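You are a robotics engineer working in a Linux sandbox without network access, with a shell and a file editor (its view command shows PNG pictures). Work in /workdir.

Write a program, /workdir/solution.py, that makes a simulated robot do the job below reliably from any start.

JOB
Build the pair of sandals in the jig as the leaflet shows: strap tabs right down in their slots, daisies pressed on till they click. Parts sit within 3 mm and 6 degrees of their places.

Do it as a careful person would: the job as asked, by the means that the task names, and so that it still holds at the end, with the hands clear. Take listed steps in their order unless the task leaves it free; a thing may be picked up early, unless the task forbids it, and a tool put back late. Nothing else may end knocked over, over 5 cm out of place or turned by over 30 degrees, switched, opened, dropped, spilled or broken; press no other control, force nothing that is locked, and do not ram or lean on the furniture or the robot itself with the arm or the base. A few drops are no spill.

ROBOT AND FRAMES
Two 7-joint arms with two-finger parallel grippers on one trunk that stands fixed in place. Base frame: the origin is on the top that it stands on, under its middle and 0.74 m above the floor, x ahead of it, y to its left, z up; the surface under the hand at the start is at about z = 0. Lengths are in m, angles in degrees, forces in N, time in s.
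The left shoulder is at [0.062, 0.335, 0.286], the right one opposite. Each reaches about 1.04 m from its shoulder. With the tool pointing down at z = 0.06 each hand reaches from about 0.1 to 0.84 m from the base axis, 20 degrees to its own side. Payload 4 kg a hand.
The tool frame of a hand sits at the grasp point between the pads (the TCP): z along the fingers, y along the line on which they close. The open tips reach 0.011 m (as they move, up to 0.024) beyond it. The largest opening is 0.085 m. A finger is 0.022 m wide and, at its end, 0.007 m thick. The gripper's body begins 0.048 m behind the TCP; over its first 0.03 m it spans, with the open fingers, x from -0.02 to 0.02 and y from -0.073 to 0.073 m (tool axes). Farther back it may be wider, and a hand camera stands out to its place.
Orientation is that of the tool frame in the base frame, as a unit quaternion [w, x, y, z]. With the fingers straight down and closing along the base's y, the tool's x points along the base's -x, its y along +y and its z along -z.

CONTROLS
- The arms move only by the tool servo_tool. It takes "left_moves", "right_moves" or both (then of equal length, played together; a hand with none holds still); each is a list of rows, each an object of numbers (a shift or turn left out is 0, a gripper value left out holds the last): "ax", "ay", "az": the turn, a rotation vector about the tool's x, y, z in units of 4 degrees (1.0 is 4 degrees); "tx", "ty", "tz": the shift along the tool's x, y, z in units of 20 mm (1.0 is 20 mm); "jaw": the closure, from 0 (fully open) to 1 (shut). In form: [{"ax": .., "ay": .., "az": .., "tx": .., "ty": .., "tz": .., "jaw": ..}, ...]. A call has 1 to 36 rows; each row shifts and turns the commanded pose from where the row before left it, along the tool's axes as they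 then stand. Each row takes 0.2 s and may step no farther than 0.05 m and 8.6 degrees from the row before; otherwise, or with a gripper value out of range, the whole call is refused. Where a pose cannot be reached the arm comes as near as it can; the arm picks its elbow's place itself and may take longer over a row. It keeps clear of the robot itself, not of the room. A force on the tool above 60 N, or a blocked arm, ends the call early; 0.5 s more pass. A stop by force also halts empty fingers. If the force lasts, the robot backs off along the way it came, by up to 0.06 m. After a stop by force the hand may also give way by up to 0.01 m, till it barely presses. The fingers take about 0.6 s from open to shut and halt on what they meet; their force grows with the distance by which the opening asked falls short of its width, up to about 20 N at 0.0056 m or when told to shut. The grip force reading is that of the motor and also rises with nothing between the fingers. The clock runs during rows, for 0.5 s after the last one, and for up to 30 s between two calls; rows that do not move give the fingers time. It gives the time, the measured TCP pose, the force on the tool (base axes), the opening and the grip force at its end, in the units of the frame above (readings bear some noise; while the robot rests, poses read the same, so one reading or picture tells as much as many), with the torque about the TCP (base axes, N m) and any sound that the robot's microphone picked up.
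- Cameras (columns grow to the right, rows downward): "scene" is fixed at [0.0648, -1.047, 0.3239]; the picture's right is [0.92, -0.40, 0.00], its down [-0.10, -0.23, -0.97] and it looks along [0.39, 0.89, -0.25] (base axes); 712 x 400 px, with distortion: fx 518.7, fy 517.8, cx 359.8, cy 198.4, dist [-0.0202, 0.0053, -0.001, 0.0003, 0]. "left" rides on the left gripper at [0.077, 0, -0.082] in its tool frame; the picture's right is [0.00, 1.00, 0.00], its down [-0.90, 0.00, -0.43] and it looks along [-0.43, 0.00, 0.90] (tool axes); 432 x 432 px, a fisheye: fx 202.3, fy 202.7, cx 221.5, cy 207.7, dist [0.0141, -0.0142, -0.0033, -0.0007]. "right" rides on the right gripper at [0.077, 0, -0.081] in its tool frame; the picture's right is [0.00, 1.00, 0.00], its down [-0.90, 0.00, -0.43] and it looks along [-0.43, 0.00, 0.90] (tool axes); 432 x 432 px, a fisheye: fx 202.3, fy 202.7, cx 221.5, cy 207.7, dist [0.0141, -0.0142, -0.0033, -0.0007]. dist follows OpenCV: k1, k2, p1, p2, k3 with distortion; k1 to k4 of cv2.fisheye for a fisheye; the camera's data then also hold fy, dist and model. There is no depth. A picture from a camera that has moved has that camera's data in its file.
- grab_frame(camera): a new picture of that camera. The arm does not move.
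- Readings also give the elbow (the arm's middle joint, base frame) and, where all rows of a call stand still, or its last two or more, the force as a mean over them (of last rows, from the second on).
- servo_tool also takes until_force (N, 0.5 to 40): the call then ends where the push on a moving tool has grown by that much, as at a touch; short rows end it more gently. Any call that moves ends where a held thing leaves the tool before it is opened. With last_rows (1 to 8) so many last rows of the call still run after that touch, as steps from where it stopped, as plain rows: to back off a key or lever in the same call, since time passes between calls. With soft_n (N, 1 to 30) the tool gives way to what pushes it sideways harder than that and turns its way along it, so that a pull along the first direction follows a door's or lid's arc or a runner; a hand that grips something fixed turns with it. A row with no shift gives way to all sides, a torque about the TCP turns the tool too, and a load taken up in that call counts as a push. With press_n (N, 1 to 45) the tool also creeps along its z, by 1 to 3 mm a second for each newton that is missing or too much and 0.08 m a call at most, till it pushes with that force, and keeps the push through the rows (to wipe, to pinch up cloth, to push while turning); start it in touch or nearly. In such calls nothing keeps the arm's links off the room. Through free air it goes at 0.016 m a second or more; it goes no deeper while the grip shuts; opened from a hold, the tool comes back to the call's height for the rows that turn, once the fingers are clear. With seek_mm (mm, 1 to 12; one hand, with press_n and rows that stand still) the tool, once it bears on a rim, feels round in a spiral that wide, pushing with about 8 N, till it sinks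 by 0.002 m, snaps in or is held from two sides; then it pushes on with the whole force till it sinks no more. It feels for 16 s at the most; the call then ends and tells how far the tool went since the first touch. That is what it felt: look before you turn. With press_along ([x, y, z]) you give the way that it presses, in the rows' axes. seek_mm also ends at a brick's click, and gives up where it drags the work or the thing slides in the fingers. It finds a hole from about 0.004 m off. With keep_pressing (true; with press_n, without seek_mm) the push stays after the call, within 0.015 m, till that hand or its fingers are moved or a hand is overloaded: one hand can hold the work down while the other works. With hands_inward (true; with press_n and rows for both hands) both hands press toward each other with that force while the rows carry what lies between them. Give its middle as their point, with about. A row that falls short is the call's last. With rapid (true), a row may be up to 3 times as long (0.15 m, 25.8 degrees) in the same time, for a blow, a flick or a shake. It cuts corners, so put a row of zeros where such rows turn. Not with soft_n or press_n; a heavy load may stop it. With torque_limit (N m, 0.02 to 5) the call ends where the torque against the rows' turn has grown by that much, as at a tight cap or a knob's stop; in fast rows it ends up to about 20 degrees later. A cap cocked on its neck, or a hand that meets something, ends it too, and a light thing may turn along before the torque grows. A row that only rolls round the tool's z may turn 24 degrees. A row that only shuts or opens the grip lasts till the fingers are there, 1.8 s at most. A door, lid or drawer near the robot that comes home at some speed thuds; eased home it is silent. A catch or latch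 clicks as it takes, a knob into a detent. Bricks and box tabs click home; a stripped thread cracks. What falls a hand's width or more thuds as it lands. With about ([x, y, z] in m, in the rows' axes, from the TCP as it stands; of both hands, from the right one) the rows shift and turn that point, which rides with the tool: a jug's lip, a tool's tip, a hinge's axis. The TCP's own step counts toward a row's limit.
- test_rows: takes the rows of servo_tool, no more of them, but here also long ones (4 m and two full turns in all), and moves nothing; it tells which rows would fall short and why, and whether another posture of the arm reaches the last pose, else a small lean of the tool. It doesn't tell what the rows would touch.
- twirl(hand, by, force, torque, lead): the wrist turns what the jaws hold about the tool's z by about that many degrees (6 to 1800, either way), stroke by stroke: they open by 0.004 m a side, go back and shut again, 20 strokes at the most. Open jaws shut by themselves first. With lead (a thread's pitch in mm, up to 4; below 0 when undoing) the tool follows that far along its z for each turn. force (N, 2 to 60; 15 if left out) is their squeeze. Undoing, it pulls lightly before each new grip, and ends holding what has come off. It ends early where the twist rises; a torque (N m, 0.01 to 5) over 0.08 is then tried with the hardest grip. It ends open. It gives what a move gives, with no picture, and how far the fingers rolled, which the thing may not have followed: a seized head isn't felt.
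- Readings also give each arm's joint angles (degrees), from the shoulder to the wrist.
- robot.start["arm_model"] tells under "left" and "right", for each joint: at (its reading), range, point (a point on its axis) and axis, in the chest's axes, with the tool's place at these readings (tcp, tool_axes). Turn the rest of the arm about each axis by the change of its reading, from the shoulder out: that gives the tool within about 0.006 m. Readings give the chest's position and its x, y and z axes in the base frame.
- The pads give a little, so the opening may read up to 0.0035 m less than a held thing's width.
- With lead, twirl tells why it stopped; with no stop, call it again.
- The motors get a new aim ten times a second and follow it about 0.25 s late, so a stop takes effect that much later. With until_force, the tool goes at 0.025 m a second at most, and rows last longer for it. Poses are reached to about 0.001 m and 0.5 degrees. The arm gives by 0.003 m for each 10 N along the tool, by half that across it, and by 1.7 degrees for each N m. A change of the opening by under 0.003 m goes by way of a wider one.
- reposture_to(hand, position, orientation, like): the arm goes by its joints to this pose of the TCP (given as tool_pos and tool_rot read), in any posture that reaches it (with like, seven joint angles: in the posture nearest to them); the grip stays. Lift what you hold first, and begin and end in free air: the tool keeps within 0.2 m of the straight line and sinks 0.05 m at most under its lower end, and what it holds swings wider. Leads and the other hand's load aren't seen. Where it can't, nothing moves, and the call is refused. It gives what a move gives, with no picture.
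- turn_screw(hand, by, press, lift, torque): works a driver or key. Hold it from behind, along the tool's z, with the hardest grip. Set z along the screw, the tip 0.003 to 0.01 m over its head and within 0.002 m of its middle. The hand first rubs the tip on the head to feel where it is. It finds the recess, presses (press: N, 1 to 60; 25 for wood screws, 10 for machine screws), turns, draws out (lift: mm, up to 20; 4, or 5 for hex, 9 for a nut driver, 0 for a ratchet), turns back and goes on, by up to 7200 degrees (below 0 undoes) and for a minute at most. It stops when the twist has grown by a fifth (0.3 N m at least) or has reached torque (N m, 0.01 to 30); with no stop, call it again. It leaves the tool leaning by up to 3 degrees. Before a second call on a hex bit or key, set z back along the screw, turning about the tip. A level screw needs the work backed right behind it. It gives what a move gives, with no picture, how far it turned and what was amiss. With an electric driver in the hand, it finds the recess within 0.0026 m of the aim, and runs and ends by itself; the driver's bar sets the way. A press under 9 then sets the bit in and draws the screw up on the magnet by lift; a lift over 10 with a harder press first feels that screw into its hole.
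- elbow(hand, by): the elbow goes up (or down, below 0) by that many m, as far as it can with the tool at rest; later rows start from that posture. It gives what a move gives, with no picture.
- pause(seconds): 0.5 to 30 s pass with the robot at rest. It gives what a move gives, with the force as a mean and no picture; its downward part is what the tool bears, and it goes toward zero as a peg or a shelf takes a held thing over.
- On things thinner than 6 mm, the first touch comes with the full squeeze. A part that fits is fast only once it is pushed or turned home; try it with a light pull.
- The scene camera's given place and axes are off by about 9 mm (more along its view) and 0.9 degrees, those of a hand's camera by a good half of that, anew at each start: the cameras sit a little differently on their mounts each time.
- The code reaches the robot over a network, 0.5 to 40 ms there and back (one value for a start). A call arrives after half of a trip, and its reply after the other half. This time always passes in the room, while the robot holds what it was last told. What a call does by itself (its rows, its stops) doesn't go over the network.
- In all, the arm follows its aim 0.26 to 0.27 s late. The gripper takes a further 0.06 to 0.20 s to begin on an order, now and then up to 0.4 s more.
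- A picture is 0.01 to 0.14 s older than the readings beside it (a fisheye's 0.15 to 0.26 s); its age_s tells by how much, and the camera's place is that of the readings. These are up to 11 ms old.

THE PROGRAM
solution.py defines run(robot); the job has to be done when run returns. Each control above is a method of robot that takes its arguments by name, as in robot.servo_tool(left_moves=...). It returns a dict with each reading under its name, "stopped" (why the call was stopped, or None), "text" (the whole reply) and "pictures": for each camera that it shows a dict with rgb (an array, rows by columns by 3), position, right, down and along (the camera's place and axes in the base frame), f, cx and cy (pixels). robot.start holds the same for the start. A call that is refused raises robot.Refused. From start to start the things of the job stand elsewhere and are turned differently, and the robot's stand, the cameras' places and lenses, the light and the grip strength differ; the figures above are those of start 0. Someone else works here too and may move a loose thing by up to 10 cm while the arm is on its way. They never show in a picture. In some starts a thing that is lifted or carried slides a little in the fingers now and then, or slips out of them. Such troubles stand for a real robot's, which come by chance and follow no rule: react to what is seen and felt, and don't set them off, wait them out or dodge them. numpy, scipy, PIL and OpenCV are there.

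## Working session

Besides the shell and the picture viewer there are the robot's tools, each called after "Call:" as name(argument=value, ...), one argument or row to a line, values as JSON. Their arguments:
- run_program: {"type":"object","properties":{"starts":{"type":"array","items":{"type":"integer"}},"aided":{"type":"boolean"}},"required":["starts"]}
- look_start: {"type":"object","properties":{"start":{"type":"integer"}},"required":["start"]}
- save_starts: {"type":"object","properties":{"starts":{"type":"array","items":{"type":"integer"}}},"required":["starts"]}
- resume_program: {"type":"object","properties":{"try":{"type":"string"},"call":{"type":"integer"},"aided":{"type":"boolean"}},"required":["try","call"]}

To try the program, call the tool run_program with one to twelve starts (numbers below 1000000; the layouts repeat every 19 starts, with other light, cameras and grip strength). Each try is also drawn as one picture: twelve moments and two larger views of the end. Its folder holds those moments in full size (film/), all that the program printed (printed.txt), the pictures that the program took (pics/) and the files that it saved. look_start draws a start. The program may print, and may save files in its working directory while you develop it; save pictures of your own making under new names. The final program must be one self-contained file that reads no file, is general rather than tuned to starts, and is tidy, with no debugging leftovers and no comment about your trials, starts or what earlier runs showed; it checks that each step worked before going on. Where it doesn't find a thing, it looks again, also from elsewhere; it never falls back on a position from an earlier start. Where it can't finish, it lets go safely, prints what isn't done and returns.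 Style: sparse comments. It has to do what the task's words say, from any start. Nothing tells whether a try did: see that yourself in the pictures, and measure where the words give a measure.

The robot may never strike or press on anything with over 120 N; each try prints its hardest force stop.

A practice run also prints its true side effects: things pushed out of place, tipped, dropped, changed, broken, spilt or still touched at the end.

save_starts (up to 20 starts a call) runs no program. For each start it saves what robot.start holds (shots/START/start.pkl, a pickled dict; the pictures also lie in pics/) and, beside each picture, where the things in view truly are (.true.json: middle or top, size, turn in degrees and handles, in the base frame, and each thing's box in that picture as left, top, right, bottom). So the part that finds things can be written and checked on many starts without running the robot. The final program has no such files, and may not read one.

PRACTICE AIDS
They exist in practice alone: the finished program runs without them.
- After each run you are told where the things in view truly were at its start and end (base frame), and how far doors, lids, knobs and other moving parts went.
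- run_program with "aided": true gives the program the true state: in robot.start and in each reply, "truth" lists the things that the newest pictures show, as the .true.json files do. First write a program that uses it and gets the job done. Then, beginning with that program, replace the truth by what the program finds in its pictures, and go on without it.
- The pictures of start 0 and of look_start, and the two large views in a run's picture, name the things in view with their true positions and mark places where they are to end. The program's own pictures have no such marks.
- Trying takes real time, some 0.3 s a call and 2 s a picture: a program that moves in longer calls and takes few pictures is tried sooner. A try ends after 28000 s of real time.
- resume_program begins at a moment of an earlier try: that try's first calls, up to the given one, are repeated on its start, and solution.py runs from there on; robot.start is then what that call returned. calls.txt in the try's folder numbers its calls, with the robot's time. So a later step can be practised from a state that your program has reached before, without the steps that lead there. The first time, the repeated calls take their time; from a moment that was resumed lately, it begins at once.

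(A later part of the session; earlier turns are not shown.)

```bash
cd /workdir && ./build.sh && cat src/10_geom.py src/20_vision.py
```

```text
"""Builds the pair of sandals in the jig, in the order of the leaflet."""
import re
from collections import namedtuple
from contextlib import suppress
from copy import copy
from functools import cached_property, lru_cache, reduce
from itertools import chain, islice, product
from operator import itemgetter

import cv2
import numpy as np
from scipy import ndimage
from scipy.interpolate import CubicSpline
from scipy.optimize import least_squares
from scipy.spatial import cKDTree
from scipy.spatial.distance import cdist
from scipy.spatial.transform import Rotation

MM = 1e-3
DEG = np.pi / 180
UP = np.array([0.0, 0.0, 1.0])
SIDES = {"left": 1, "right": -1}


# ---------------------------------------------------------------- poses

def unit(v):
    return v / (np.linalg.norm(v, axis=-1, keepdims=True) + 1e-12)


def make_pose(rotation, position):
    pose = np.eye(4)
    pose[:3, :3], pose[:3, 3] = rotation, position
    return pose


def shift(x=0.0, y=0.0, z=0.0):
    return make_pose(np.eye(3), (x, y, z))


def turn(axis, degrees):
    i, j = {"x": (1, 2), "y": (2, 0), "z": (0, 1)}[axis]
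    c, s = np.cos(degrees * DEG), np.sin(degrees * DEG)
    pose = np.eye(4)
    pose[i, i], pose[i, j], pose[j, i], pose[j, j] = c, -s, s, c
    return pose


def inverse(pose):
    return make_pose(pose[:3, :3].T, -pose[:3, 3] @ pose[:3, :3])


def transform(pose, points):
    return np.asarray(points, float) @ pose[:3, :3].T + pose[:3, 3]


def rotation_matrix(vector):
    return cv2.Rodrigues(np.array(vector, float))[0]


def rotation_vector(matrix):
    return Rotation.from_matrix(matrix).as_rotvec()


def nudged(pose, change):
    """The pose shifted by change[:3] and turned in place by change[3:6], in base axes."""
    return make_pose(rotation_matrix(change[3:6]) @ pose[:3, :3], pose[:3, 3] + change[:3])


def difference(pose, origin):
    return np.r_[pose[:3, 3] - origin[:3, 3], rotation_vector(pose[:3, :3] @ origin[:3, :3].T)]


def apart(a, b):
    """Distance and angle in degrees between two poses."""
    change = difference(a, b)
    return np.linalg.norm(change[:3]), np.linalg.norm(change[3:]) / DEG


def angle_between(a, b):
    return np.arccos(np.clip((unit(a) * unit(b)).sum(-1), -1, 1)) / DEG


def wrap(degrees):
    return (degrees + 180) % 360 - 180


def heading(pose):
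    return np.arctan2(pose[..., 1, 0] - pose[..., 0, 1], pose[..., 0, 0] + pose[..., 1, 1]) / DEG


def lean(pose):
    return np.arccos(np.clip(pose[..., 2, 2], -1, 1)) / DEG


def levelled(pose, height=None):
    x, y, z = pose[:3, 3]
    return shift(x, y, z if height is None else height) @ turn("z", heading(pose))


# ---------------------------------------------------------------- shapes

def rectangle(x0, x1, y0, y1):
    return np.array([(x0, y0), (x1, y0), (x1, y1), (x0, y1)], float)


def circle(x, y, radius, corners=16):
    angles = np.arange(corners) * 2 * np.pi / corners
    return np.c_[x + radius * np.cos(angles), y + radius * np.sin(angles)]


def anticlockwise(outline):
    outline = np.asarray(outline, float)
    return outline if cv2.contourArea(outline.astype(np.float32), True) > 0 else outline[::-1]


def along_outline(outline, spacing):
    """Evenly spaced points on a closed outline, and their outward normals."""
    sides = np.roll(outline, -1, 0) - outline
    lengths = np.linalg.norm(sides, axis=1)
    ends = np.cumsum(lengths)
    count = max(4, round(ends[-1] / spacing))
    way = (np.arange(count) + 0.5) * ends[-1] / count
    i = np.searchsorted(ends, way)
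    points = outline[i] + sides[i] * (1 - (ends[i] - way) / lengths[i])[:, None]
    return points, unit(sides[i])[:, ::-1] * (1, -1)


def at_height(points, height):
    return np.c_[points, np.broadcast_to(height, len(points))]


class Prism:
    """An outline (mm) drawn out from low to high; axes names its two directions and the third."""

    def __init__(self, outline, low, high, axes="xyz"):
        self.outline, self.low, self.high = anticlockwise(outline) * MM, low * MM, high * MM
        self.order = ["xyz".index(axis) for axis in axes]
        self.back = np.argsort(self.order)
        self.sides = np.roll(self.outline, -1, 0) - self.outline
        self.least = np.r_[self.outline.min(0), self.low]
        self.most = np.r_[self.outline.max(0), self.high]

    def encloses(self, points):
        offset = points[:, None] - self.outline
        spans = (offset[..., 1] >= 0) != (offset[..., 1] >= self.sides[:, 1])
        cross = offset[..., 0] * self.sides[:, 1] - offset[..., 1] * self.sides[:, 0]
        return (spans & (cross * self.sides[:, 1] < 0)).sum(1) % 2 == 1

    def distance(self, points, within):
        """Signed distances; those above `within` are only lower bounds."""
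        points = points[:, self.order]
        beyond = np.maximum(self.least - points, points - self.most)
        result = np.linalg.norm(np.maximum(beyond, 0), axis=1)
        near = result <= within
        if near.any():
            flat = points[near, :2]
            offset = flat[:, None] - self.outline
            share = np.clip((offset * self.sides).sum(2) / (self.sides ** 2).sum(1), 0, 1)
            gap = np.sqrt(((offset - share[..., None] * self.sides) ** 2).sum(2).min(1))
            both = np.c_[np.where(self.encloses(flat), -gap, gap), beyond[near, 2]]
            result[near] = np.linalg.norm(np.maximum(both, 0), axis=1) + np.minimum(both.max(1), 0)
        return result

    def blocks(self, eye, targets):
        """Which of the sight lines from the eye to the targets pass through the prism."""
        eye = eye[self.order]
        ways = targets[:, self.order] - eye + 1e-12
        a, b = (self.least - eye) / ways, (self.most - eye) / ways
        enter, leave = np.minimum(a, b).max(1).clip(0), np.maximum(a, b).min(1).clip(None, 1)
        hit = enter < leave
        if hit.any():
            start = eye[:2] + ways[hit, :2] * enter[hit, None]
            run = ways[hit, :2] * (leave - enter)[hit, None]
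            offset = self.outline - start[:, None]
            det = run[:, :1] * self.sides[:, 1] - run[:, 1:] * self.sides[:, 0] + 1e-18
            t = (offset[..., 0] * self.sides[:, 1] - offset[..., 1] * self.sides[:, 0]) / det
            s = (offset[..., 0] * run[:, 1:] - offset[..., 1] * run[:, :1]) / det
            hit[hit] = ((t >= 0) & (t <= 1) & (s >= 0) & (s <= 1)).any(1) | self.encloses(start)
        return hit

    def skin(self, spacing):
        """Points all over the surface."""
        ring = along_outline(self.outline, spacing)[0]
        if len(self.outline) <= 8:
            ring = np.vstack([ring, self.outline])
        xs, ys, zs = (np.linspace(a, b, int(np.ceil((b - a) / spacing)) + 1)
                      for a, b in zip(self.least, self.most))
        mesh = np.array(list(product(xs[1:-1], ys[1:-1]))).reshape(-1, 2)
        mesh = mesh[self.encloses(mesh)]
        layers = [at_height(ring, z) for z in zs] + [at_height(mesh, z) for z in zs[[0, -1]]]
        return np.vstack(layers)[:, self.back]

    def edges(self, spacing):
        """Rows of point, tangent and the normals of the two faces that meet there."""
        rows = [rim_edges(self.outline, self.high, spacing),
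                rim_edges(self.outline, self.low, spacing, facing=-1)]
        normals = at_height(unit(self.sides)[:, ::-1] * (1, -1), 0)
        upright = np.tile(UP, (len(normals), 1))
        for z in np.arange(self.low + spacing / 2, self.high, spacing):
            rows.append(np.stack(
                [at_height(self.outline, z), upright, normals, np.roll(normals, 1, 0)], 1))
        return np.vstack(rows)[..., self.back]


def rim_edges(outline, height, spacing, facing=1, outward=1):
    points, normals = along_outline(anticlockwise(outline), spacing)
    normals = at_height(normals * outward, 0)
    faces = np.tile(UP * facing, (len(points), 1))
    return np.stack([at_height(points, height), np.cross(faces, normals), faces, normals], 1)


def box(x0, x1, y0, y1, z0, z1):
    return Prism(rectangle(x0, x1, y0, y1), z0, z1)


class Edges:
    """Edges to look for: a "silhouette", the "rim" of a top face, or the rim of a dark "hole"."""

    def __init__(self, style, material, rows):
        self.style, self.material, self.rows = style, material, np.vstack(rows)


def silhouette(material, prisms, spacing):
    return Edges("silhouette", material, [prism.edges(spacing * MM) for prism in prisms])


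def rims(material, outlines, height, spacing, style="rim", facing=1):
    outward = -1 if style == "hole" else 1
    return Edges(style, material, [
        rim_edges(outline * MM, height * MM, spacing * MM, facing, outward) for outline in outlines])


class Shape:
    """A rigid body; x points to the toe and z up, from the underside, as it sits in the sandal."""

    def __init__(self, prisms, edges=(), edges_on_end=(), spacing=6):
        self.prisms, self.edges, self.edges_on_end = prisms, edges, edges_on_end or edges
        self.skin = np.vstack([prism.skin(spacing * MM) for prism in prisms])
        self.least, self.most = self.skin.min(0), self.skin.max(0)
        self.middle = (self.least + self.most) / 2
        self.radius = np.linalg.norm(self.skin - self.middle, axis=1).max()

    def blocks(self, eye, targets):
        return np.any([prism.blocks(eye, targets) for prism in self.prisms], 0)


# Measures of the kit in mm; the right foot mirrors the left.
FOOT = [
    (97.6, -12.5), (95.8, -0.8), (90.2, 10.1), (82.1, 18.9), (72.5, 26.7), (60.7, 32.1),
    (51.6, 35.0), (39.3, 37.9), (26.0, 38.2), (15.4, 36.8), (4.3, 35.3), (-7.5, 33.6),
    (-18.3, 32.4), (-29.1, 32.2), (-40.7, 31.7), (-51.7, 31.5), (-63.2, 30.6), (-75.4, 29.2),
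    (-87.2, 24.0), (-95.5, 13.9), (-97.5, 1.5), (-94.7, -9.9), (-87.3, -18.5), (-77.7, -23.3),
    (-66.9, -24.9), (-55.7, -26.1), (-44.5, -25.1), (-33.3, -23.8), (-21.9, -23.1), (-10.5, -24.4),
    (0.5, -26.9), (11.6, -29.6), (22.3, -33.0), (33.2, -36.2), (44.3, -37.7), (55.5, -38.3),
    (66.6, -38.1), (77.2, -35.6), (87.3, -31.1), (94.8, -23.4)]
FOOT_APART = 55.45
PINS = [(-102.6, 56.3), (102.6, 44.7), (-68.7, 91), (-68.7, 25.6), (58.3, 94.3), (65, 12.4)]
PEGS = [(68, -4.5), (-65, 2.6)]
THICKNESS = {"board": 9.2, "jig": 12, "print": 0, "sole": 8, "cork": 16, "footbed": 9}
TAB_LENGTH = 14
STUD_FOOT, STUD_TOP = 45.7, 51
FACE_DOWN = shift(z=8 * MM) @ turn("x", 180)
STRAPS = {
    "toe strap": dict(place=(40, 0.25), width=27.7, tab=22, span=30, widest=21, arch=[
        (30.4, 14), (30.5, 21), (29.8, 28), (26.3, 34.3), (19.5, 39.8), (10, 42.6), (0, 43.7)]),
    "instep strap": dict(place=(-12, 4.45), width=19.6, tab=14, span=21.5, widest=38, arch=[
        (21.8, 14), (23.2, 24), (24.9, 35), (24, 45), (19.8, 52.4), (11.3, 58.3), (0, 60.2)]),
}


def foot_outline(side):
    knots = np.array(FOOT + FOOT[:1])
    spline = CubicSpline(np.arange(len(knots)), knots, bc_type="periodic")
    return spline(np.arange(0, len(FOOT), 0.5)) * (1, side)


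def board_shape():
    plate = rectangle(-162.5, 162.5, -450, 450)
    holders = [box(117.5, 152.5, y - 42, y + 42, 0, 25) for y in (-340, -220, 220, 340)]
    return Shape([Prism(plate, 0, THICKNESS["board"])] + holders,
                 [rims("board", [plate], THICKNESS["board"], 10)], spacing=40)


def leaflet_shape():
    base = box(-96.5, 103, -210, 210, 0, 2)
    sheet = Prism([(-98.5, 0), (-93, 0), (47.5, 264), (42.5, 265)], -210, 210, "xzy")
    prop = Prism([(-93, 0), (96.5, 0), (47.5, 264)], -130, 130, "xzy")
    return Shape([base, sheet, prop], spacing=16)


def wall_shape():
    return Shape([box(3, 200, -1000, 1000, 0, 1000)], spacing=500)


def trunk_shape():
    posts = [Prism(circle(60, y, 55), 0, 340) for y in (330, -330)]
    return Shape(posts + [Prism(circle(0, 0, 45), 0, 900)], spacing=40)


def jig_shape():
    top = THICKNESS["jig"]
    plate = rectangle(-118, 112, -115, 115)
    pins = [Prism(circle(x, y * side, 4, 10), top, top + 8) for x, y in PINS for side in (1, -1)]
    prints = [foot_outline(side) + (0, side * FOOT_APART) for side in (1, -1)]
    return Shape([Prism(plate, 0, top)] + pins, [rims("print", prints, top, 2.5)], spacing=20)


def layer_shape(kind, side):
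    top = THICKNESS[kind]
    body = Prism(foot_outline(side), 0, top)
    if kind == "print":
        return Shape([body], [rims(kind, [foot_outline(side)], top, 2.5)], spacing=9)
    if kind == "sole":
        pegs = [Prism(circle(x, y * side, 4, 10), top, 28) for x, y in PEGS]
        return Shape([body] + pegs, [silhouette(kind, [body], 2.5)], spacing=9)
    holes = [circle(x, y * side, 4.4) for x, y in PEGS] if kind == "cork" else []
    for strap, leg in product(STRAPS.values(), (1, -1)):
        x, y = strap["place"][0], side * strap["place"][1] + leg * strap["span"]
        half = strap["tab"] / 2 + 0.5
        holes.append(rectangle(x - half, x + half, y - 2, y + 2))
    edges = [rims(kind, [foot_outline(side)], top, 3), rims("layer", holes, top, 1.5, "hole")]
    return Shape([body], edges, spacing=9)


def strap_shape(kind):
    strap = STRAPS[kind]
    half = np.array(strap["arch"])
    knots = np.vstack([half, half[-2::-1] * (-1, 1)])
    way = np.r_[0, np.cumsum(np.linalg.norm(np.diff(knots, axis=0), axis=1))]
    spline, steps = CubicSpline(way, knots), np.linspace(0, way[-1], 33)
    across = 1.15 * unit(spline(steps, 1))[:, ::-1] * (1, -1)
    band = np.vstack([spline(steps) + across, (spline(steps) - across)[::-1]])
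    prisms = [Prism(band, -strap["width"] / 2, strap["width"] / 2, "yzx")]
    tab = np.array([(-1.5, TAB_LENGTH), (-1.5, 2), (-0.5, 0), (0.5, 0), (1.5, 2), (1.5, TAB_LENGTH)])
    for leg in (1, -1):
        prisms.append(Prism(tab + (leg * strap["span"], 0), -strap["tab"] / 2, strap["tab"] / 2, "yzx"))
    edges = [silhouette("strap", prisms, 1.5)]
    if kind == "toe strap":
        prisms += [Prism(circle(0, 0, 8), STUD_FOOT - 2, STUD_FOOT),
                   Prism(circle(0, 0, 2.3, 10), STUD_FOOT, STUD_TOP)]
    return Shape(prisms, edges, spacing=5)


def daisy_shape():
    angles = np.arange(48) * 7.5 * DEG
    off_petal = (angles + 22.5 * DEG) % (45 * DEG) - 22.5 * DEG
    radii = 9.6 * np.cos(off_petal) + np.sqrt(4.6 ** 2 - (9.6 * np.sin(off_petal)) ** 2)
    petals = np.c_[radii * np.cos(angles), radii * np.sin(angles)]
    disc = Prism(petals, 0, 7.3)
    heart = [rims("yolk", [circle(0, 0, 5.1, 32)], 9.1, 0.5),
             rims("petal", [circle(0, 0, 2.9)], 0, 0.4, "hole", facing=-1)]
    faces = [rims("petal", [petals], 7.4, 1.5), rims("petal", [petals], 0.5, 1.5, facing=-1)]
    return Shape([disc, Prism(circle(0, 0, 4), 7.3, 9)], heart + faces,
                 heart + [silhouette("petal", [disc], 0.7)], spacing=4)


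@lru_cache(maxsize=None)
def shape_of(kind, side=0):
    if kind in STRAPS:
        return strap_shape(kind)
    if side:
        return layer_shape(kind, side)
    return {"board": board_shape, "leaflet": leaflet_shape, "wall": wall_shape,
            "trunk": trunk_shape, "jig": jig_shape, "daisy": daisy_shape}[kind]()


def tip_reach(opening):
    """How far the finger tips stand beyond the TCP."""
    return np.sqrt(0.0575 ** 2 - (opening / 2 - 0.0055) ** 2) - 0.0332


def both_fingers(outline, half_width):
    return [Prism(np.array(outline) * (side, 1), -half_width, half_width, "yzx") for side in (1, -1)]


@lru_cache(maxsize=None)
def hand_shapes(opening_mm):
    """The finger ends, and the rest of the hand up to the wrist, in the tool frame."""
    y, z = opening_mm / 2, tip_reach(opening_mm * MM) / MM
    pad = [(y, z), (y + 7, z), (y + 7, z - 5), (y + 13, z - 7), (y + 14, z - 38), (y, z - 38)]
    knuckle = (np.interp(opening_mm, (0, 42, 85), (64, 70, 72)), -64 - opening_mm / 3.4)
    link = [(y + 1, z - 37), (y + 31, z - 42), knuckle, (knuckle[0] - 8, knuckle[1] - 6), (8, -84)]
    palm = [(-25, -48), (25, -48), (43, -80), (43, -100), (-43, -100), (-43, -80)]
    body = both_fingers(link, 19.5) + [Prism(palm, -22, 22, "yzx"), box(-57, 34, -20, 20, -122, -80)]
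    wrist = [box(55, 100, -21, 21, -120, -80), box(0, 66, -46, 46, -165, -130),
             Prism(circle(0, 0, 40), -135, -100), Prism(circle(0, 0, 50), -360, -135)]
    return Shape(both_fingers(pad, 11), spacing=5), Shape(body, spacing=12), Shape(wrist, spacing=16)


def hand_things(tool, opening):
    return [Body(shape, tool) for shape in hand_shapes(int(np.clip(round(opening / MM), 0, 85)))]


class Body:
    def __init__(self, shape, pose):
        self.shape, self.pose = shape, pose

    @property
    def middle(self):
        return transform(self.pose, self.shape.middle)

    def local(self, points):
        return (points - self.pose[:3, 3]) @ self.pose[:3, :3]

    def blocks(self, eye, targets):
        return self.shape.blocks(self.local(eye), self.local(targets))

    def outside(self, local):
        return np.maximum(self.shape.least - local, local - self.shape.most).max(-1)

    def gap(self, other, within):
        """The distance between the two bodies, or `within` if that is less."""
        pairs = ((self, other), (other, self))
        if any(a.outside(a.local(b.middle)) > b.shape.radius + within for a, b in pairs):
            return within
        for a, b in pairs:
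            points = transform(inverse(a.pose) @ b.pose, b.shape.skin)
            points = points[a.outside(points) < max(within, 0)]
            for prism in a.shape.prisms if len(points) else ():
                within = min(within, prism.distance(points, max(within, 0)).min())
        return within


class Thing(Body):
    def __init__(self, kind, pose, side=0):
        super().__init__(shape_of(kind, side), pose)
        self.kind, self.side, self.quality = kind, side, 0.0


# ---------------------------------------------------------------- pictures

# Ranges of redness, yellowness and lightness, logarithmic and relative to the grey board.
MATERIALS = {
    "print": ((-0.3, 0.08), (-0.8, -0.14), (-1.3, 0.4)),
    "board": ((-0.1, 0.1), (-0.12, 0.12), (-0.5, 0.2)),
    "plate": ((-0.1, 0.13), (-0.14, 0.12), (0.08, 2)),
    "wood": ((-0.12, 0.15), (0.2, 0.9), (-1, 0.5)),
    "sole": ((-0.06, 0.2), (-0.12, 0.2), (-4, -0.4)),
    "cork": ((-0.04, 0.22), (0.26, 1.0), (-0.9, 0.4)),
    "footbed": ((-0.1, 0.12), (-0.06, 0.24), (0.03, 2)),
    "layer": ((-0.1, 0.22), (-0.06, 1.0), (-0.6, 2)),
    "strap": ((0.25, 4), (-0.5, 0.6), (-4, 2)),
    "toe strap": ((0.6, 4), (-0.5, 0.6), (-4, -0.2)),
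    "instep strap": ((0.28, 0.78), (-0.5, 0.3), (-4, 2)),
    "petal": ((-0.1, 0.14), (-0.12, 0.2), (-0.7, 2)),
    "yolk": ((-1.5, -0.07), (0.33, 4), (-1.8, 2)),
}
SOFTNESS = np.array([0.05, 0.06, 0.25])
CAMERA = shift(0.0769, 0, -0.0815) @ turn("y", -25.49) @ turn("z", 90)


def likeness(tones, material):
    low, high = np.transpose(MATERIALS[material])
    inside = np.minimum(tones - low, high - tones) / SOFTNESS
    return np.clip(0.5 + inside, 0, 1).prod(-1)


def sample(image, pixels, interpolation=cv2.INTER_LINEAR):
    return cv2.remap(image, np.ascontiguousarray(pixels, np.float32), None, interpolation)


def reported_pose(picture):
    axes = np.transpose([picture["right"], picture["down"], picture["along"]])
    return make_pose(Rotation.from_matrix(axes).as_matrix(), picture["position"])


def grey_of(pixels):
    """The logarithmic colour of the board, from pixels that also show warmer things."""
    logs = np.log(np.vstack([part.reshape(-1, 3) for part in pixels]) + 6)
    logs = logs[logs[:, 1] > np.median(logs[:, 1]) - 0.5]
    order = np.argsort(logs[:, 0] - logs[:, 2])
    return np.median(logs[order[len(order) // 5:len(order) // 2]], 0)


class Mount:
    """A hand camera's stated pose in the tool frame, the error of that, and its colour cast."""

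    def __init__(self, picture, tool_position):
        ahead = (reported_pose(picture) @ inverse(CAMERA))[:3, 3] - tool_position
        self.stated = CAMERA @ shift(z=ahead @ picture["along"])
        self.error = np.eye(4)
        self.grey = None


class Shot:
    """A picture from a hand's fisheye camera."""

    def __init__(self, picture, mount, opening):
        self.rgb = np.asarray(picture["rgb"], np.float32)
        self.focal = np.array([picture["f"], picture["fy"]])
        self.centre = np.array([picture["cx"], picture["cy"]])
        self.bend = np.r_[picture["dist"][::-1], 1]
        self.mount, self.opening, self.reported = mount, opening, reported_pose(picture)

    @property
    def tool(self):
        return self.reported @ inverse(self.mount.stated)

    @property
    def pose(self):
        return self.reported @ self.mount.error

    @property
    def eye(self):
        return self.pose[:3, 3]

    def taken_from(self, tool):
        other = copy(self)
        other.reported = tool @ self.mount.stated
        return other

    def middle_colours(self):
        x, y = self.centre.astype(int)
        return self.rgb[y - 140:y + 20, x - 150:x + 150]

    def colours(self, points):
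        return sample(self.rgb, self.project(points)[None])[0][self.shows(points)]

    def project(self, points, pose=None):
        local = transform(inverse(self.pose if pose is None else pose), points)
        off_axis = np.linalg.norm(local[..., :2], axis=-1) + 1e-12
        angle = np.minimum(np.arctan2(off_axis, local[..., 2]), 1.3)
        scale = angle * np.polyval(self.bend, angle ** 2) / off_axis
        return local[..., :2] * scale[..., None] * self.focal + self.centre

    def rays(self, pixels):
        flat = (pixels - self.centre) / self.focal
        bent = angle = np.linalg.norm(flat, axis=-1, keepdims=True) + 1e-12
        for _ in range(5):
            angle = bent / np.polyval(self.bend, np.minimum(angle, 1.3) ** 2)
        local = np.concatenate([flat / bent * np.sin(angle), np.cos(angle)], -1)
        return local @ self.pose[:3, :3].T

    def tones(self, rgb):
        red, green, blue = np.moveaxis(np.log(np.maximum(rgb, 0) + 6) - self.mount.grey, -1, 0)
        glare = np.clip(rgb[..., 1] - 235, 0, 20) / 200
        return np.stack([red - green + 0.65 * (blue - green), green - blue, green + glare], -1)

    def shows(self, points, things=()):
        """Which points are in the picture and hidden neither by the hand nor by the things."""
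        pixels = self.project(points)
        seen = np.linalg.norm((pixels - self.centre) / self.focal, axis=1) < 1.04
        seen &= ((pixels > 4) & (pixels < np.array(self.rgb.shape[1::-1]) - 5)).all(1)
        for body in hand_things(self.tool, self.opening)[:2]:
            seen[seen] = ~body.blocks(self.eye, points[seen])
        for thing in things:
            ends = points[seen] + 3 * MM * unit(self.eye - points[seen])
            seen[seen] = ~thing.blocks(self.eye, ends)
        return seen


# ---------------------------------------------------------------- fitting shapes to edges

def visible_edges(shot, shape, edges, pose, others):
    """The edge points that this picture should show, their pixels and outward normals."""
    eye = transform(inverse(pose), shot.eye)
    sight = unit(eye - edges.rows[:, 0])
    first, second = (sight * edges.rows[:, 2]).sum(1), (sight * edges.rows[:, 3]).sum(1)
    keep = first * second < 0 if edges.style == "silhouette" else first > 0.25
    points, tangents, face, flank = np.moveaxis(edges.rows[keep], 1, 0)
    outward = unit(np.cross(tangents, sight[keep]))
    guide = face + flank if edges.style == "silhouette" else flank
    outward *= np.sign((outward * guide).sum(1))[:, None]
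    pixel = np.linalg.norm(eye - points, axis=1, keepdims=True) / shot.focal[0]
    keep = np.ones(len(points), bool)
    for margin in (-3, 3):
        way = outward if edges.style == "silhouette" else flank
        keep[keep] = shot.shows(transform(pose, (points + margin * pixel * way)[keep]), others)
    if edges.style == "silhouette":
        for margin in (0.3, 2.5):
            beside = (points + margin * pixel * outward)[keep]
            keep[keep] = ~shape.blocks(eye, eye + 4 * (beside - eye))
    points, tangents, outward = points[keep], tangents[keep], outward[keep]
    pixels = shot.project(transform(pose, points))
    normals = unit(shot.project(transform(pose, points + 1e-4 * tangents)) - pixels)[:, ::-1] * (1, -1)
    beside = shot.project(transform(pose, points + 1e-4 * outward)) - pixels
    return points, pixels, normals * np.sign((normals * beside).sum(1))[:, None]


def find_edges(shot, edges, pixels, normals, reach):
    """Offsets along the normals to the most fitting step in the picture, and which are sound."""
    steps = np.arange(-reach - 3, reach + 3.01, 0.5)
    rgb = sample(shot.rgb, pixels[:, None] + normals[:, None] * steps[:, None], cv2.INTER_CUBIC)
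    tones = shot.tones(ndimage.gaussian_filter1d(rgb, 0.8, axis=1))
    alike = likeness(tones, edges.material)
    inner, outer = np.roll(alike, 3, 1), np.roll(alike, -4, 1)
    slope = np.gradient(tones, 0.5, axis=1)
    if edges.style == "hole":
        strength = -slope[..., 2] * 0.5
    elif edges.material == "strap":
        strength = -slope[..., 0] * 2
    elif edges.material == "yolk":
        strength = -slope[..., 1]
    elif edges.material in ("sole", "print"):
        strength = slope[..., 2] + np.abs(slope[..., 1])
    else:
        strength = np.linalg.norm(slope * (2, 1.5, 1), axis=2)
    strength = np.maximum(strength, 0)
    score = strength / (strength + 0.12) * (0.1 + 0.9 * inner) * (1 - 0.6 * outer)
    score *= 1 - 0.4 * (steps / (reach + 1)) ** 2
    peak = (strength >= np.roll(strength, 1, 1)) & (strength >= np.roll(strength, -1, 1))
    score *= peak & (np.abs(steps) <= reach)
    rows, best = np.arange(len(pixels)), score.argmax(1).clip(6, len(steps) - 7)

    # Blur mixes light, not pixel values, so the exact place is taken in linear light.
    light = (np.maximum(rgb, 0) / 255) ** 2.2
    contrast = light[rows, best + 4] - light[rows, best - 4]
    rise = ndimage.gaussian_filter1d((light * contrast[:, None]).sum(2), 1.3, axis=1, order=1)
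    top = best - 2 + rise[rows[:, None], best[:, None] + np.arange(-2, 3)].argmax(1)
    a, b, c = rise[rows, top - 1], rise[rows, top], rise[rows, top + 1]
    fraction = np.clip(0.5 * (a - c) / np.minimum(a - 2 * b + c, -1e-12), -0.5, 0.5)
    return steps[top] + 0.5 * fraction, score[rows, best] > 0.12


def match_edges(shot, shape, pose, reach, others=()):
    """Model points with the pixels and normals of their edges, and how many were looked for."""
    matches, expected = [np.zeros((0, 7))], 0
    for edges in shape.edges_on_end if 60 < lean(pose) < 120 else shape.edges:
        points, pixels, normals = visible_edges(shot, shape, edges, pose, others)
        if len(points):
            offsets, sound = find_edges(shot, edges, pixels, normals, reach)
            matches.append(np.c_[points, pixels + normals * offsets[:, None], normals][sound])
            expected += len(points)
    return np.vstack(matches), expected


def misses(shot, matches, pose, camera=None):
    pixels = shot.project(transform(pose, matches[:, :3]), camera)
    return ((pixels - matches[:, 3:5]) * matches[:, 5:]).sum(1)


def leeway(across, up, tilt, yaw):
    """How far a pose may plausibly be off, from mm and degrees."""
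    return np.array([across * MM, across * MM, up * MM, tilt * DEG, tilt * DEG, yaw * DEG])


LOOSE = leeway(30, 10, 15, 30)
LYING = leeway(30, 0.02, 0.01, 30)


class Fit:
    """Draws a shape onto its edges in the pictures; quality is the share of them that agree.

    The spread is in base axes about the shape's middle, or in the given frame.
    """

    def __init__(self, shape, shots, guess, spread=LOOSE, reaches=(6, 3, 2), others=(), frame=None):
        frame = shift(*transform(guess, shape.middle)) if frame is None else frame
        local = inverse(frame) @ guess
        self.pose, change = guess, np.zeros(6)

        def posed(change):
            return frame @ make_pose(rotation_matrix(change[3:]), change[:3]) @ local

        def errors(change):
            pose = posed(change)
            return np.concatenate([misses(shot, matches, pose) for shot, (matches, _) in zip(shots, found)])

        for reach in reaches:
            found = [match_edges(shot, shape, self.pose, reach, others) for shot in shots]
            for scale in (0.6, 0.4, 0.25, 0.2):
                miss = errors(change)
                slope = np.transpose([errors(change + 1e-5 * d) - miss for d in np.eye(6)]) / 1e-5
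                weighted = slope.T / (1 + (miss / (scale * reach)) ** 2) / reach
                change -= np.linalg.solve(weighted @ slope + np.diag(spread ** -2),
                                          weighted @ miss + change * spread ** -2)
            self.pose = posed(change)
        self.count = sum(expected for _, expected in found)
        self.quality = np.exp(-errors(change) ** 2).sum() / max(self.count, 30)


def calibrate(mount, shots, jig):
    """Finds how the camera sits on the hand from several views of the jig's footprints."""
    shape, values = shape_of("jig"), np.zeros(9)
    spread = np.r_[leeway(8, 8, 1, 1), 0.05, 0.05, 0.5]

    def poses(values):
        return nudged(np.eye(4), values), nudged(jig, np.r_[values[6:8], 0, 0, 0, values[8]])

    def errors(values):
        error, pose = poses(values)
        return np.concatenate([misses(shot, matches, pose, shot.reported @ error)
                               for shot, (matches, _) in zip(shots, found)] + [values / spread])

    for reach in (24, 12, 5, 2.5, 2):
        found = [match_edges(shot, shape, poses(values)[1], reach) for shot in shots]
        values = least_squares(errors, values, loss="cauchy", f_scale=reach / 6, x_scale=MM).x
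        mount.error = poses(values)[0]
    quality = np.exp(-errors(values) ** 2).sum() / max(sum(n for _, n in found), 300)
    return poses(values)[1], quality
```

Call:
run_program(
  starts=[150,126,152,153,158,161,164],
)

```text
start 150: the program ran to its end; ended at 757 s after 529 calls; force stops 0; side effects: none; picture: runs/028_start150/film.png
truly, at the start (base frame, m): sandal jig middle [0.286, -0.11, 0.019], turned -90.0 degrees; left rubber sole middle [0.294, 0.179, 0.023], turned -90.0 degrees; left cork platform middle [0.223, 0.066, 0.017], turned 95.0 degrees; left footbed middle [0.271, 0.311, 0.014], turned 77.0 degrees; toe strap middle [0.465, 0.343, 0.03], turned 31.0 degrees; instep strap middle [0.524, 0.192, 0.031], turned 29.0 degrees; right rubber sole middle [0.294, -0.294, 0.023], turned -90.0 degrees; right cork platform middle [0.301, -0.588, 0.014], turned 61.0 degrees; right footbed middle [0.308, -0.402, 0.014], turned -86.0 degrees; toe strap middle [0.459, -0.33, 0.037], turned -90.0 degrees; instep strap middle [0.549, -0.412, 0.031], turned -43.0 degrees; daisy middle [0.649, 0.198, 0.005], turned 14.0 degrees; daisy middle [0.457, -0.148, 0.014], turned 4.0 degrees; sandal leaflet middle [0.601, -0.066, 0.133], turned -89.0 degrees; sandal board middle [0.324, -0.11, 0.013], turned -90.0 degrees
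truly, at the end (base frame, m): sandal jig middle [0.286, -0.11, 0.019], turned -90.0 degrees; left rubber sole middle [0.29, -0.055, 0.035], turned -89.0 degrees; left cork platform middle [0.29, -0.055, 0.037], turned -89.0 degrees; left footbed middle [0.29, -0.054, 0.05], turned -89.0 degrees; toe strap middle [0.33, -0.054, 0.066], turned -89.0 degrees; instep strap middle [0.278, -0.05, 0.071], turned -89.0 degrees; right rubber sole middle [0.29, -0.164, 0.035], turned -90.0 degrees; right cork platform middle [0.29, -0.165, 0.037], turned -90.0 degrees; right footbed middle [0.29, -0.165, 0.05], turned -90.0 degrees; toe strap middle [0.329, -0.166, 0.066], turned -90.0 degrees; instep strap middle [0.278, -0.17, 0.071], turned -90.0 degrees; daisy middle [0.33, -0.054, 0.092], turned -44.0 degrees; daisy middle [0.329, -0.166, 0.092], turned -45.0 degrees
Both sandals are built.

start 126: the program ran to its end; ended at 940 s after 624 calls; force stops 0; side effects: none; picture: runs/028_start126/film.png
truly, at the start (base frame, m): sandal jig middle [0.241, -0.097, 0.019], turned 88.0 degrees; left rubber sole middle [0.294, 0.179, 0.023], turned -90.0 degrees; left cork platform middle [0.294, 0.074, 0.017], turned -90.0 degrees; left footbed middle [0.267, 0.377, 0.011], turned 147.0 degrees; toe strap middle [0.551, 0.246, 0.014], turned 140.0 degrees; instep strap middle [0.459, 0.11, 0.042], turned -90.0 degrees; right rubber sole middle [0.294, -0.294, 0.023], turned -90.0 degrees; right cork platform middle [0.405, -0.537, 0.017], turned 100.0 degrees; right footbed middle [0.294, -0.399, 0.014], turned -90.0 degrees; toe strap middle [0.459, -0.33, 0.037], turned -90.0 degrees; instep strap middle [0.549, -0.452, 0.031], turned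 48.0 degrees; daisy middle [0.553, 0.141, 0.005], turned 27.0 degrees; daisy middle [0.423, 0.013, 0.014], turned 96.0 degrees; sandal leaflet middle [0.594, -0.11, 0.133], turned -90.0 degrees; sandal board middle [0.324, -0.11, 0.013], turned -90.0 degrees
truly, at the end (base frame, m): sandal jig middle [0.241, -0.097, 0.019], turned 88.0 degrees; left rubber sole middle [0.236, -0.152, 0.035], turned 88.0 degrees; left cork platform middle [0.237, -0.152, 0.037], turned 88.0 degrees; left footbed middle [0.237, -0.152, 0.05], turned 88.0 degrees; toe strap middle [0.2, -0.038, 0.066], turned -93.0 degrees; instep strap middle [0.253, -0.037, 0.071], turned 87.0 degrees; right rubber sole middle [0.241, -0.041, 0.035], turned 87.0 degrees; right cork platform middle [0.241, -0.041, 0.037], turned 87.0 degrees; right footbed middle [0.241, -0.041, 0.05], turned 87.0 degrees; toe strap middle [0.197, -0.151, 0.066], turned 89.0 degrees; instep strap middle [0.249, -0.157, 0.071], turned 88.0 degrees; daisy middle [0.2, -0.038, 0.092], turned -49.0 degrees; daisy middle [0.197, -0.151, 0.092], turned 87.0 degrees
Both sandals are built.

start 152: the program ran to its end; ended at 864 s after 577 calls; force stops 0; side effects: none; picture: runs/028_start152/film.png
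truly, at the start (base frame, m): sandal jig middle [0.286, -0.11, 0.019], turned -90.0 degrees; left rubber sole middle [0.28, 0.228, 0.023], turned 98.0 degrees; left cork platform middle [0.294, 0.074, 0.017], turned -90.0 degrees; left footbed middle [0.28, 0.338, 0.014], turned -91.0 degrees; toe strap middle [0.521, 0.297, 0.026], turned 75.0 degrees; instep strap middle [0.541, 0.153, 0.031], turned 75.0 degrees; right rubber sole middle [0.294, -0.294, 0.023], turned -90.0 degrees; right cork platform middle [0.303, -0.553, 0.017], turned -99.0 degrees; right footbed middle [0.223, -0.402, 0.014], turned -89.0 degrees; toe strap middle [0.455, -0.378, 0.035], turned 142.0 degrees; instep strap middle [0.525, -0.489, 0.01], turned 110.0 degrees; daisy middle [0.456, 0.169, 0.014], turned 64.0 degrees; daisy middle [0.447, -0.056, 0.014], turned -49.0 degrees; sandal leaflet middle [0.594, -0.11, 0.133], turned -90.0 degrees; sandal board middle [0.324, -0.11, 0.013], turned -90.0 degrees
truly, at the end (base frame, m): sandal jig middle [0.286, -0.11, 0.019], turned -90.0 degrees; left rubber sole middle [0.289, -0.054, 0.035], turned -90.0 degrees; left cork platform middle [0.29, -0.053, 0.037], turned -90.0 degrees; left footbed middle [0.29, -0.053, 0.05], turned -90.0 degrees; toe strap middle [0.33, -0.052, 0.066], turned 90.0 degrees; instep strap middle [0.277, -0.049, 0.071], turned -90.0 degrees; right rubber sole middle [0.29, -0.166, 0.035], turned -90.0 degrees; right cork platform middle [0.29, -0.166, 0.037], turned -90.0 degrees; right footbed middle [0.29, -0.166, 0.05], turned -90.0 degrees; toe strap middle [0.33, -0.167, 0.066], turned 89.0 degrees; instep strap middle [0.279, -0.171, 0.071], turned 90.0 degrees; daisy middle [0.33, -0.052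, 0.092], turned 90.0 degrees; daisy middle [0.33, -0.167, 0.092], turned 179.0 degrees
Both sandals are built.

start 153: the program ran to its end; ended at 852 s after 592 calls; force stops 0; side effects: none; picture: runs/028_start153/film.png
truly, at the start (base frame, m): sandal jig middle [0.336, -0.01, 0.019], turned -90.0 degrees; left rubber sole middle [0.344, 0.279, 0.023], turned -90.0 degrees; left cork platform middle [0.344, 0.174, 0.017], turned -90.0 degrees; left footbed middle [0.336, 0.436, 0.014], turned 71.0 degrees; toe strap middle [0.601, 0.358, 0.026], turned 94.0 degrees; instep strap middle [0.66, 0.221, 0.031], turned 168.0 degrees; right rubber sole middle [0.344, -0.194, 0.023], turned -90.0 degrees; right cork platform middle [0.311, -0.463, 0.017], turned -135.0 degrees; right footbed middle [0.344, -0.299, 0.014], turned -90.0 degrees; toe strap middle [0.509, -0.23, 0.037], turned -90.0 degrees; instep strap middle [0.594, -0.386, 0.031], turned -47.0 degrees; daisy middle [0.515, 0.027, 0.014], turned -111.0 degrees; daisy middle [0.619, -0.279, 0.005], turned -74.0 degrees; sandal leaflet middle [0.644, -0.01, 0.133], turned -90.0 degrees; sandal board middle [0.374, -0.01, 0.013], turned -90.0 degrees
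truly, at the end (base frame, m): sandal jig middle [0.336, -0.01, 0.019], turned -90.0 degrees; left rubber sole middle [0.34, 0.045, 0.035], turned -89.0 degrees; left cork platform middle [0.34, 0.046, 0.037], turned -89.0 degrees; left footbed middle [0.34, 0.046, 0.05], turned -89.0 degrees; toe strap middle [0.381, 0.047, 0.066], turned 91.0 degrees; instep strap middle [0.328, 0.05, 0.071], turned 91.0 degrees; right rubber sole middle [0.34, -0.065, 0.035], turned -90.0 degrees; right cork platform middle [0.34, -0.066, 0.037], turned -90.0 degrees; right footbed middle [0.34, -0.066, 0.05], turned -90.0 degrees; toe strap middle [0.381, -0.067, 0.066], turned -90.0 degrees; instep strap middle [0.328, -0.071, 0.071], turned -90.0 degrees; daisy middle [0.381, 0.047, 0.092], turned -44.0 degrees; daisy middle [0.381, -0.067, 0.092], turned -1.0 degrees
Both sandals are built.

start 158: the program ran to its end; ended at 887 s after 603 calls; force stops 0; side effects: none; picture: runs/028_start158/film.png
truly, at the start (base frame, m): sandal jig middle [0.336, -0.21, 0.019], turned -90.0 degrees; left rubber sole middle [0.344, 0.079, 0.023], turned -90.0 degrees; left cork platform middle [0.31, -0.028, 0.017], turned 93.0 degrees; left footbed middle [0.344, 0.231, 0.014], turned -76.0 degrees; toe strap middle [0.509, 0.13, 0.037], turned -90.0 degrees; instep strap middle [0.509, 0.01, 0.042], turned -90.0 degrees; right rubber sole middle [0.344, -0.394, 0.023], turned -90.0 degrees; right cork platform middle [0.251, -0.697, 0.013], turned -119.0 degrees; right footbed middle [0.286, -0.517, 0.014], turned -110.0 degrees; toe strap middle [0.572, -0.47, 0.026], turned 45.0 degrees; instep strap middle [0.472, -0.59, 0.04], turned 71.0 degrees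; daisy middle [0.697, 0.078, 0.005], turned 150.0 degrees; daisy middle [0.509, -0.25, 0.014], turned -11.0 degrees; sandal board middle [0.374, -0.21, 0.013], turned -90.0 degrees; sandal leaflet middle [0.649, -0.208, 0.133], turned -91.0 degrees
truly, at the end (base frame, m): sandal jig middle [0.336, -0.21, 0.019], turned -90.0 degrees; left rubber sole middle [0.339, -0.156, 0.035], turned -90.0 degrees; left cork platform middle [0.339, -0.155, 0.037], turned -90.0 degrees; left footbed middle [0.339, -0.155, 0.05], turned -90.0 degrees; toe strap middle [0.379, -0.155, 0.066], turned -90.0 degrees; instep strap middle [0.327, -0.15, 0.071], turned -90.0 degrees; right rubber sole middle [0.34, -0.266, 0.035], turned -90.0 degrees; right cork platform middle [0.339, -0.267, 0.037], turned -90.0 degrees; right footbed middle [0.339, -0.267, 0.05], turned -90.0 degrees; toe strap middle [0.379, -0.268, 0.066], turned 90.0 degrees; instep strap middle [0.328, -0.272, 0.071], turned 90.0 degrees; daisy middle [0.379, -0.155, 0.092], turned 135.0 degrees; daisy middle [0.379, -0.268, 0.092], turned 46.0 degrees; sandal board middle [0.374, -0.21, 0.013], turned -90.0 degrees; sandal leaflet middle [0.649, -0.208, 0.133], turned -91.0 degrees
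Both sandals are built.

start 161: the program ran to its end; ended at 861 s after 608 calls; force stops 0; side effects: none; picture: runs/028_start161/film.png
truly, at the start (base frame, m): sandal jig middle [0.336, -0.11, 0.019], turned -90.0 degrees; left rubber sole middle [0.344, 0.179, 0.023], turned -90.0 degrees; left cork platform middle [0.344, 0.074, 0.017], turned -90.0 degrees; left footbed middle [0.426, 0.362, 0.012], turned -165.0 degrees; toe strap middle [0.519, 0.194, 0.03], turned -7.0 degrees; instep strap middle [0.519, 0.02, 0.019], turned 50.0 degrees; right rubber sole middle [0.344, -0.294, 0.023], turned -90.0 degrees; right cork platform middle [0.317, -0.598, 0.013], turned -103.0 degrees; right footbed middle [0.331, -0.473, 0.014], turned 91.0 degrees; toe strap middle [0.489, -0.255, 0.035], turned 88.0 degrees; instep strap middle [0.443, -0.416, 0.019], turned 105.0 degrees; daisy middle [0.498, -0.029, 0.014], turned -44.0 degrees; daisy middle [0.487, -0.563, 0.013], turned -46.0 degrees; sandal board middle [0.374, -0.11, 0.013], turned -90.0 degrees; sandal leaflet middle [0.644, -0.11, 0.133], turned -90.0 degrees
truly, at the end (base frame, m): sandal jig middle [0.336, -0.11, 0.019], turned -90.0 degrees; left rubber sole middle [0.339, -0.055, 0.035], turned -90.0 degrees; left cork platform middle [0.34, -0.055, 0.037], turned -90.0 degrees; left footbed middle [0.34, -0.055, 0.05], turned -90.0 degrees; toe strap middle [0.38, -0.055, 0.066], turned 90.0 degrees; instep strap middle [0.328, -0.05, 0.071], turned -91.0 degrees; right rubber sole middle [0.34, -0.166, 0.035], turned -90.0 degrees; right cork platform middle [0.34, -0.167, 0.037], turned -90.0 degrees; right footbed middle [0.34, -0.167, 0.05], turned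 -90.0 degrees; toe strap middle [0.379, -0.167, 0.066], turned 90.0 degrees; instep strap middle [0.328, -0.172, 0.071], turned 90.0 degrees; daisy middle [0.38, -0.055, 0.092], turned 0.0 degrees; daisy middle [0.379, -0.167, 0.092], turned 45.0 degrees
Both sandals are built.

start 164: the program ran to its end; ended at 1509 s after 945 calls; force stops 0; side effects: none; picture: runs/028_start164/film.png
truly, at the start (base frame, m): sandal jig middle [0.241, -0.097, 0.019], turned 88.0 degrees; left rubber sole middle [0.294, 0.179, 0.023], turned -90.0 degrees; left cork platform middle [0.294, 0.074, 0.017], turned -90.0 degrees; left footbed middle [0.267, 0.377, 0.011], turned 147.0 degrees; toe strap middle [0.551, 0.246, 0.014], turned 140.0 degrees; instep strap middle [0.459, 0.11, 0.042], turned -90.0 degrees; right rubber sole middle [0.294, -0.294, 0.023], turned -90.0 degrees; right cork platform middle [0.405, -0.537, 0.017], turned 100.0 degrees; right footbed middle [0.294, -0.399, 0.014], turned -90.0 degrees; toe strap middle [0.459, -0.33, 0.037], turned -90.0 degrees; instep strap middle [0.549, -0.452, 0.031], turned 48.0 degrees; daisy middle [0.553, 0.141, 0.005], turned 27.0 degrees; daisy middle [0.423, 0.013, 0.014], turned 96.0 degrees; sandal leaflet middle [0.594, -0.11, 0.133], turned -90.0 degrees; sandal board middle [0.324, -0.11, 0.013], turned -90.0 degrees
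truly, at the end (base frame, m): sandal jig middle [0.241, -0.097, 0.019], turned 88.0 degrees; left rubber sole middle [0.236, -0.152, 0.035], turned 87.0 degrees; left cork platform middle [0.236, -0.152, 0.037], turned 87.0 degrees; left footbed middle [0.236, -0.152, 0.05], turned 87.0 degrees; toe strap middle [0.2, -0.04, 0.066], turned -92.0 degrees; instep strap middle [0.252, -0.038, 0.071], turned -92.0 degrees; right rubber sole middle [0.241, -0.042, 0.035], turned 88.0 degrees; right cork platform middle [0.24, -0.042, 0.037], turned 88.0 degrees; right footbed middle [0.24, -0.042, 0.05], turned 88.0 degrees; toe strap middle [0.197, -0.15, 0.066], turned 87.0 degrees; instep strap middle [0.248, -0.157, 0.071], turned 88.0 degrees; daisy middle [0.2, -0.04, 0.092], turned -47.0 degrees; daisy middle [0.197, -0.15, 0.092], turned 87.0 degrees
Both sandals are built.
```

```bash
cd /workdir && grep -E "SETBACK|RETRY|SQUARE|UNSEATED|JIG MOVED|PUSH|DROP" runs/028_*/log.txt
```

```text
runs/028_start126/log.txt: 361   565 SETBACK the toe strap slipped out of the fingers
runs/028_start152/log.txt: 102   185 SETBACK the sole slipped out of the fingers
runs/028_start158/log.txt: 536   779 SETBACK the fingers did not close on the daisy
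runs/028_start161/log.txt:  60   130 SETBACK the fingers cannot get round the sole
runs/028_start161/log.txt: 271   385 RETRY
runs/028_start161/log.txt: 415   591 SETBACK the instep strap slipped out of the fingers
runs/028_start164/log.txt: 372   590 SETBACK the toe strap is not to be found
runs/028_start164/log.txt: 472   757 SETBACK the toe strap is not to be found
runs/028_start164/log.txt: 574   924 SETBACK the toe strap slipped out of the fingers
runs/028_start164/log.txt: 814  1319 SETBACK the instep strap is not to be found
```

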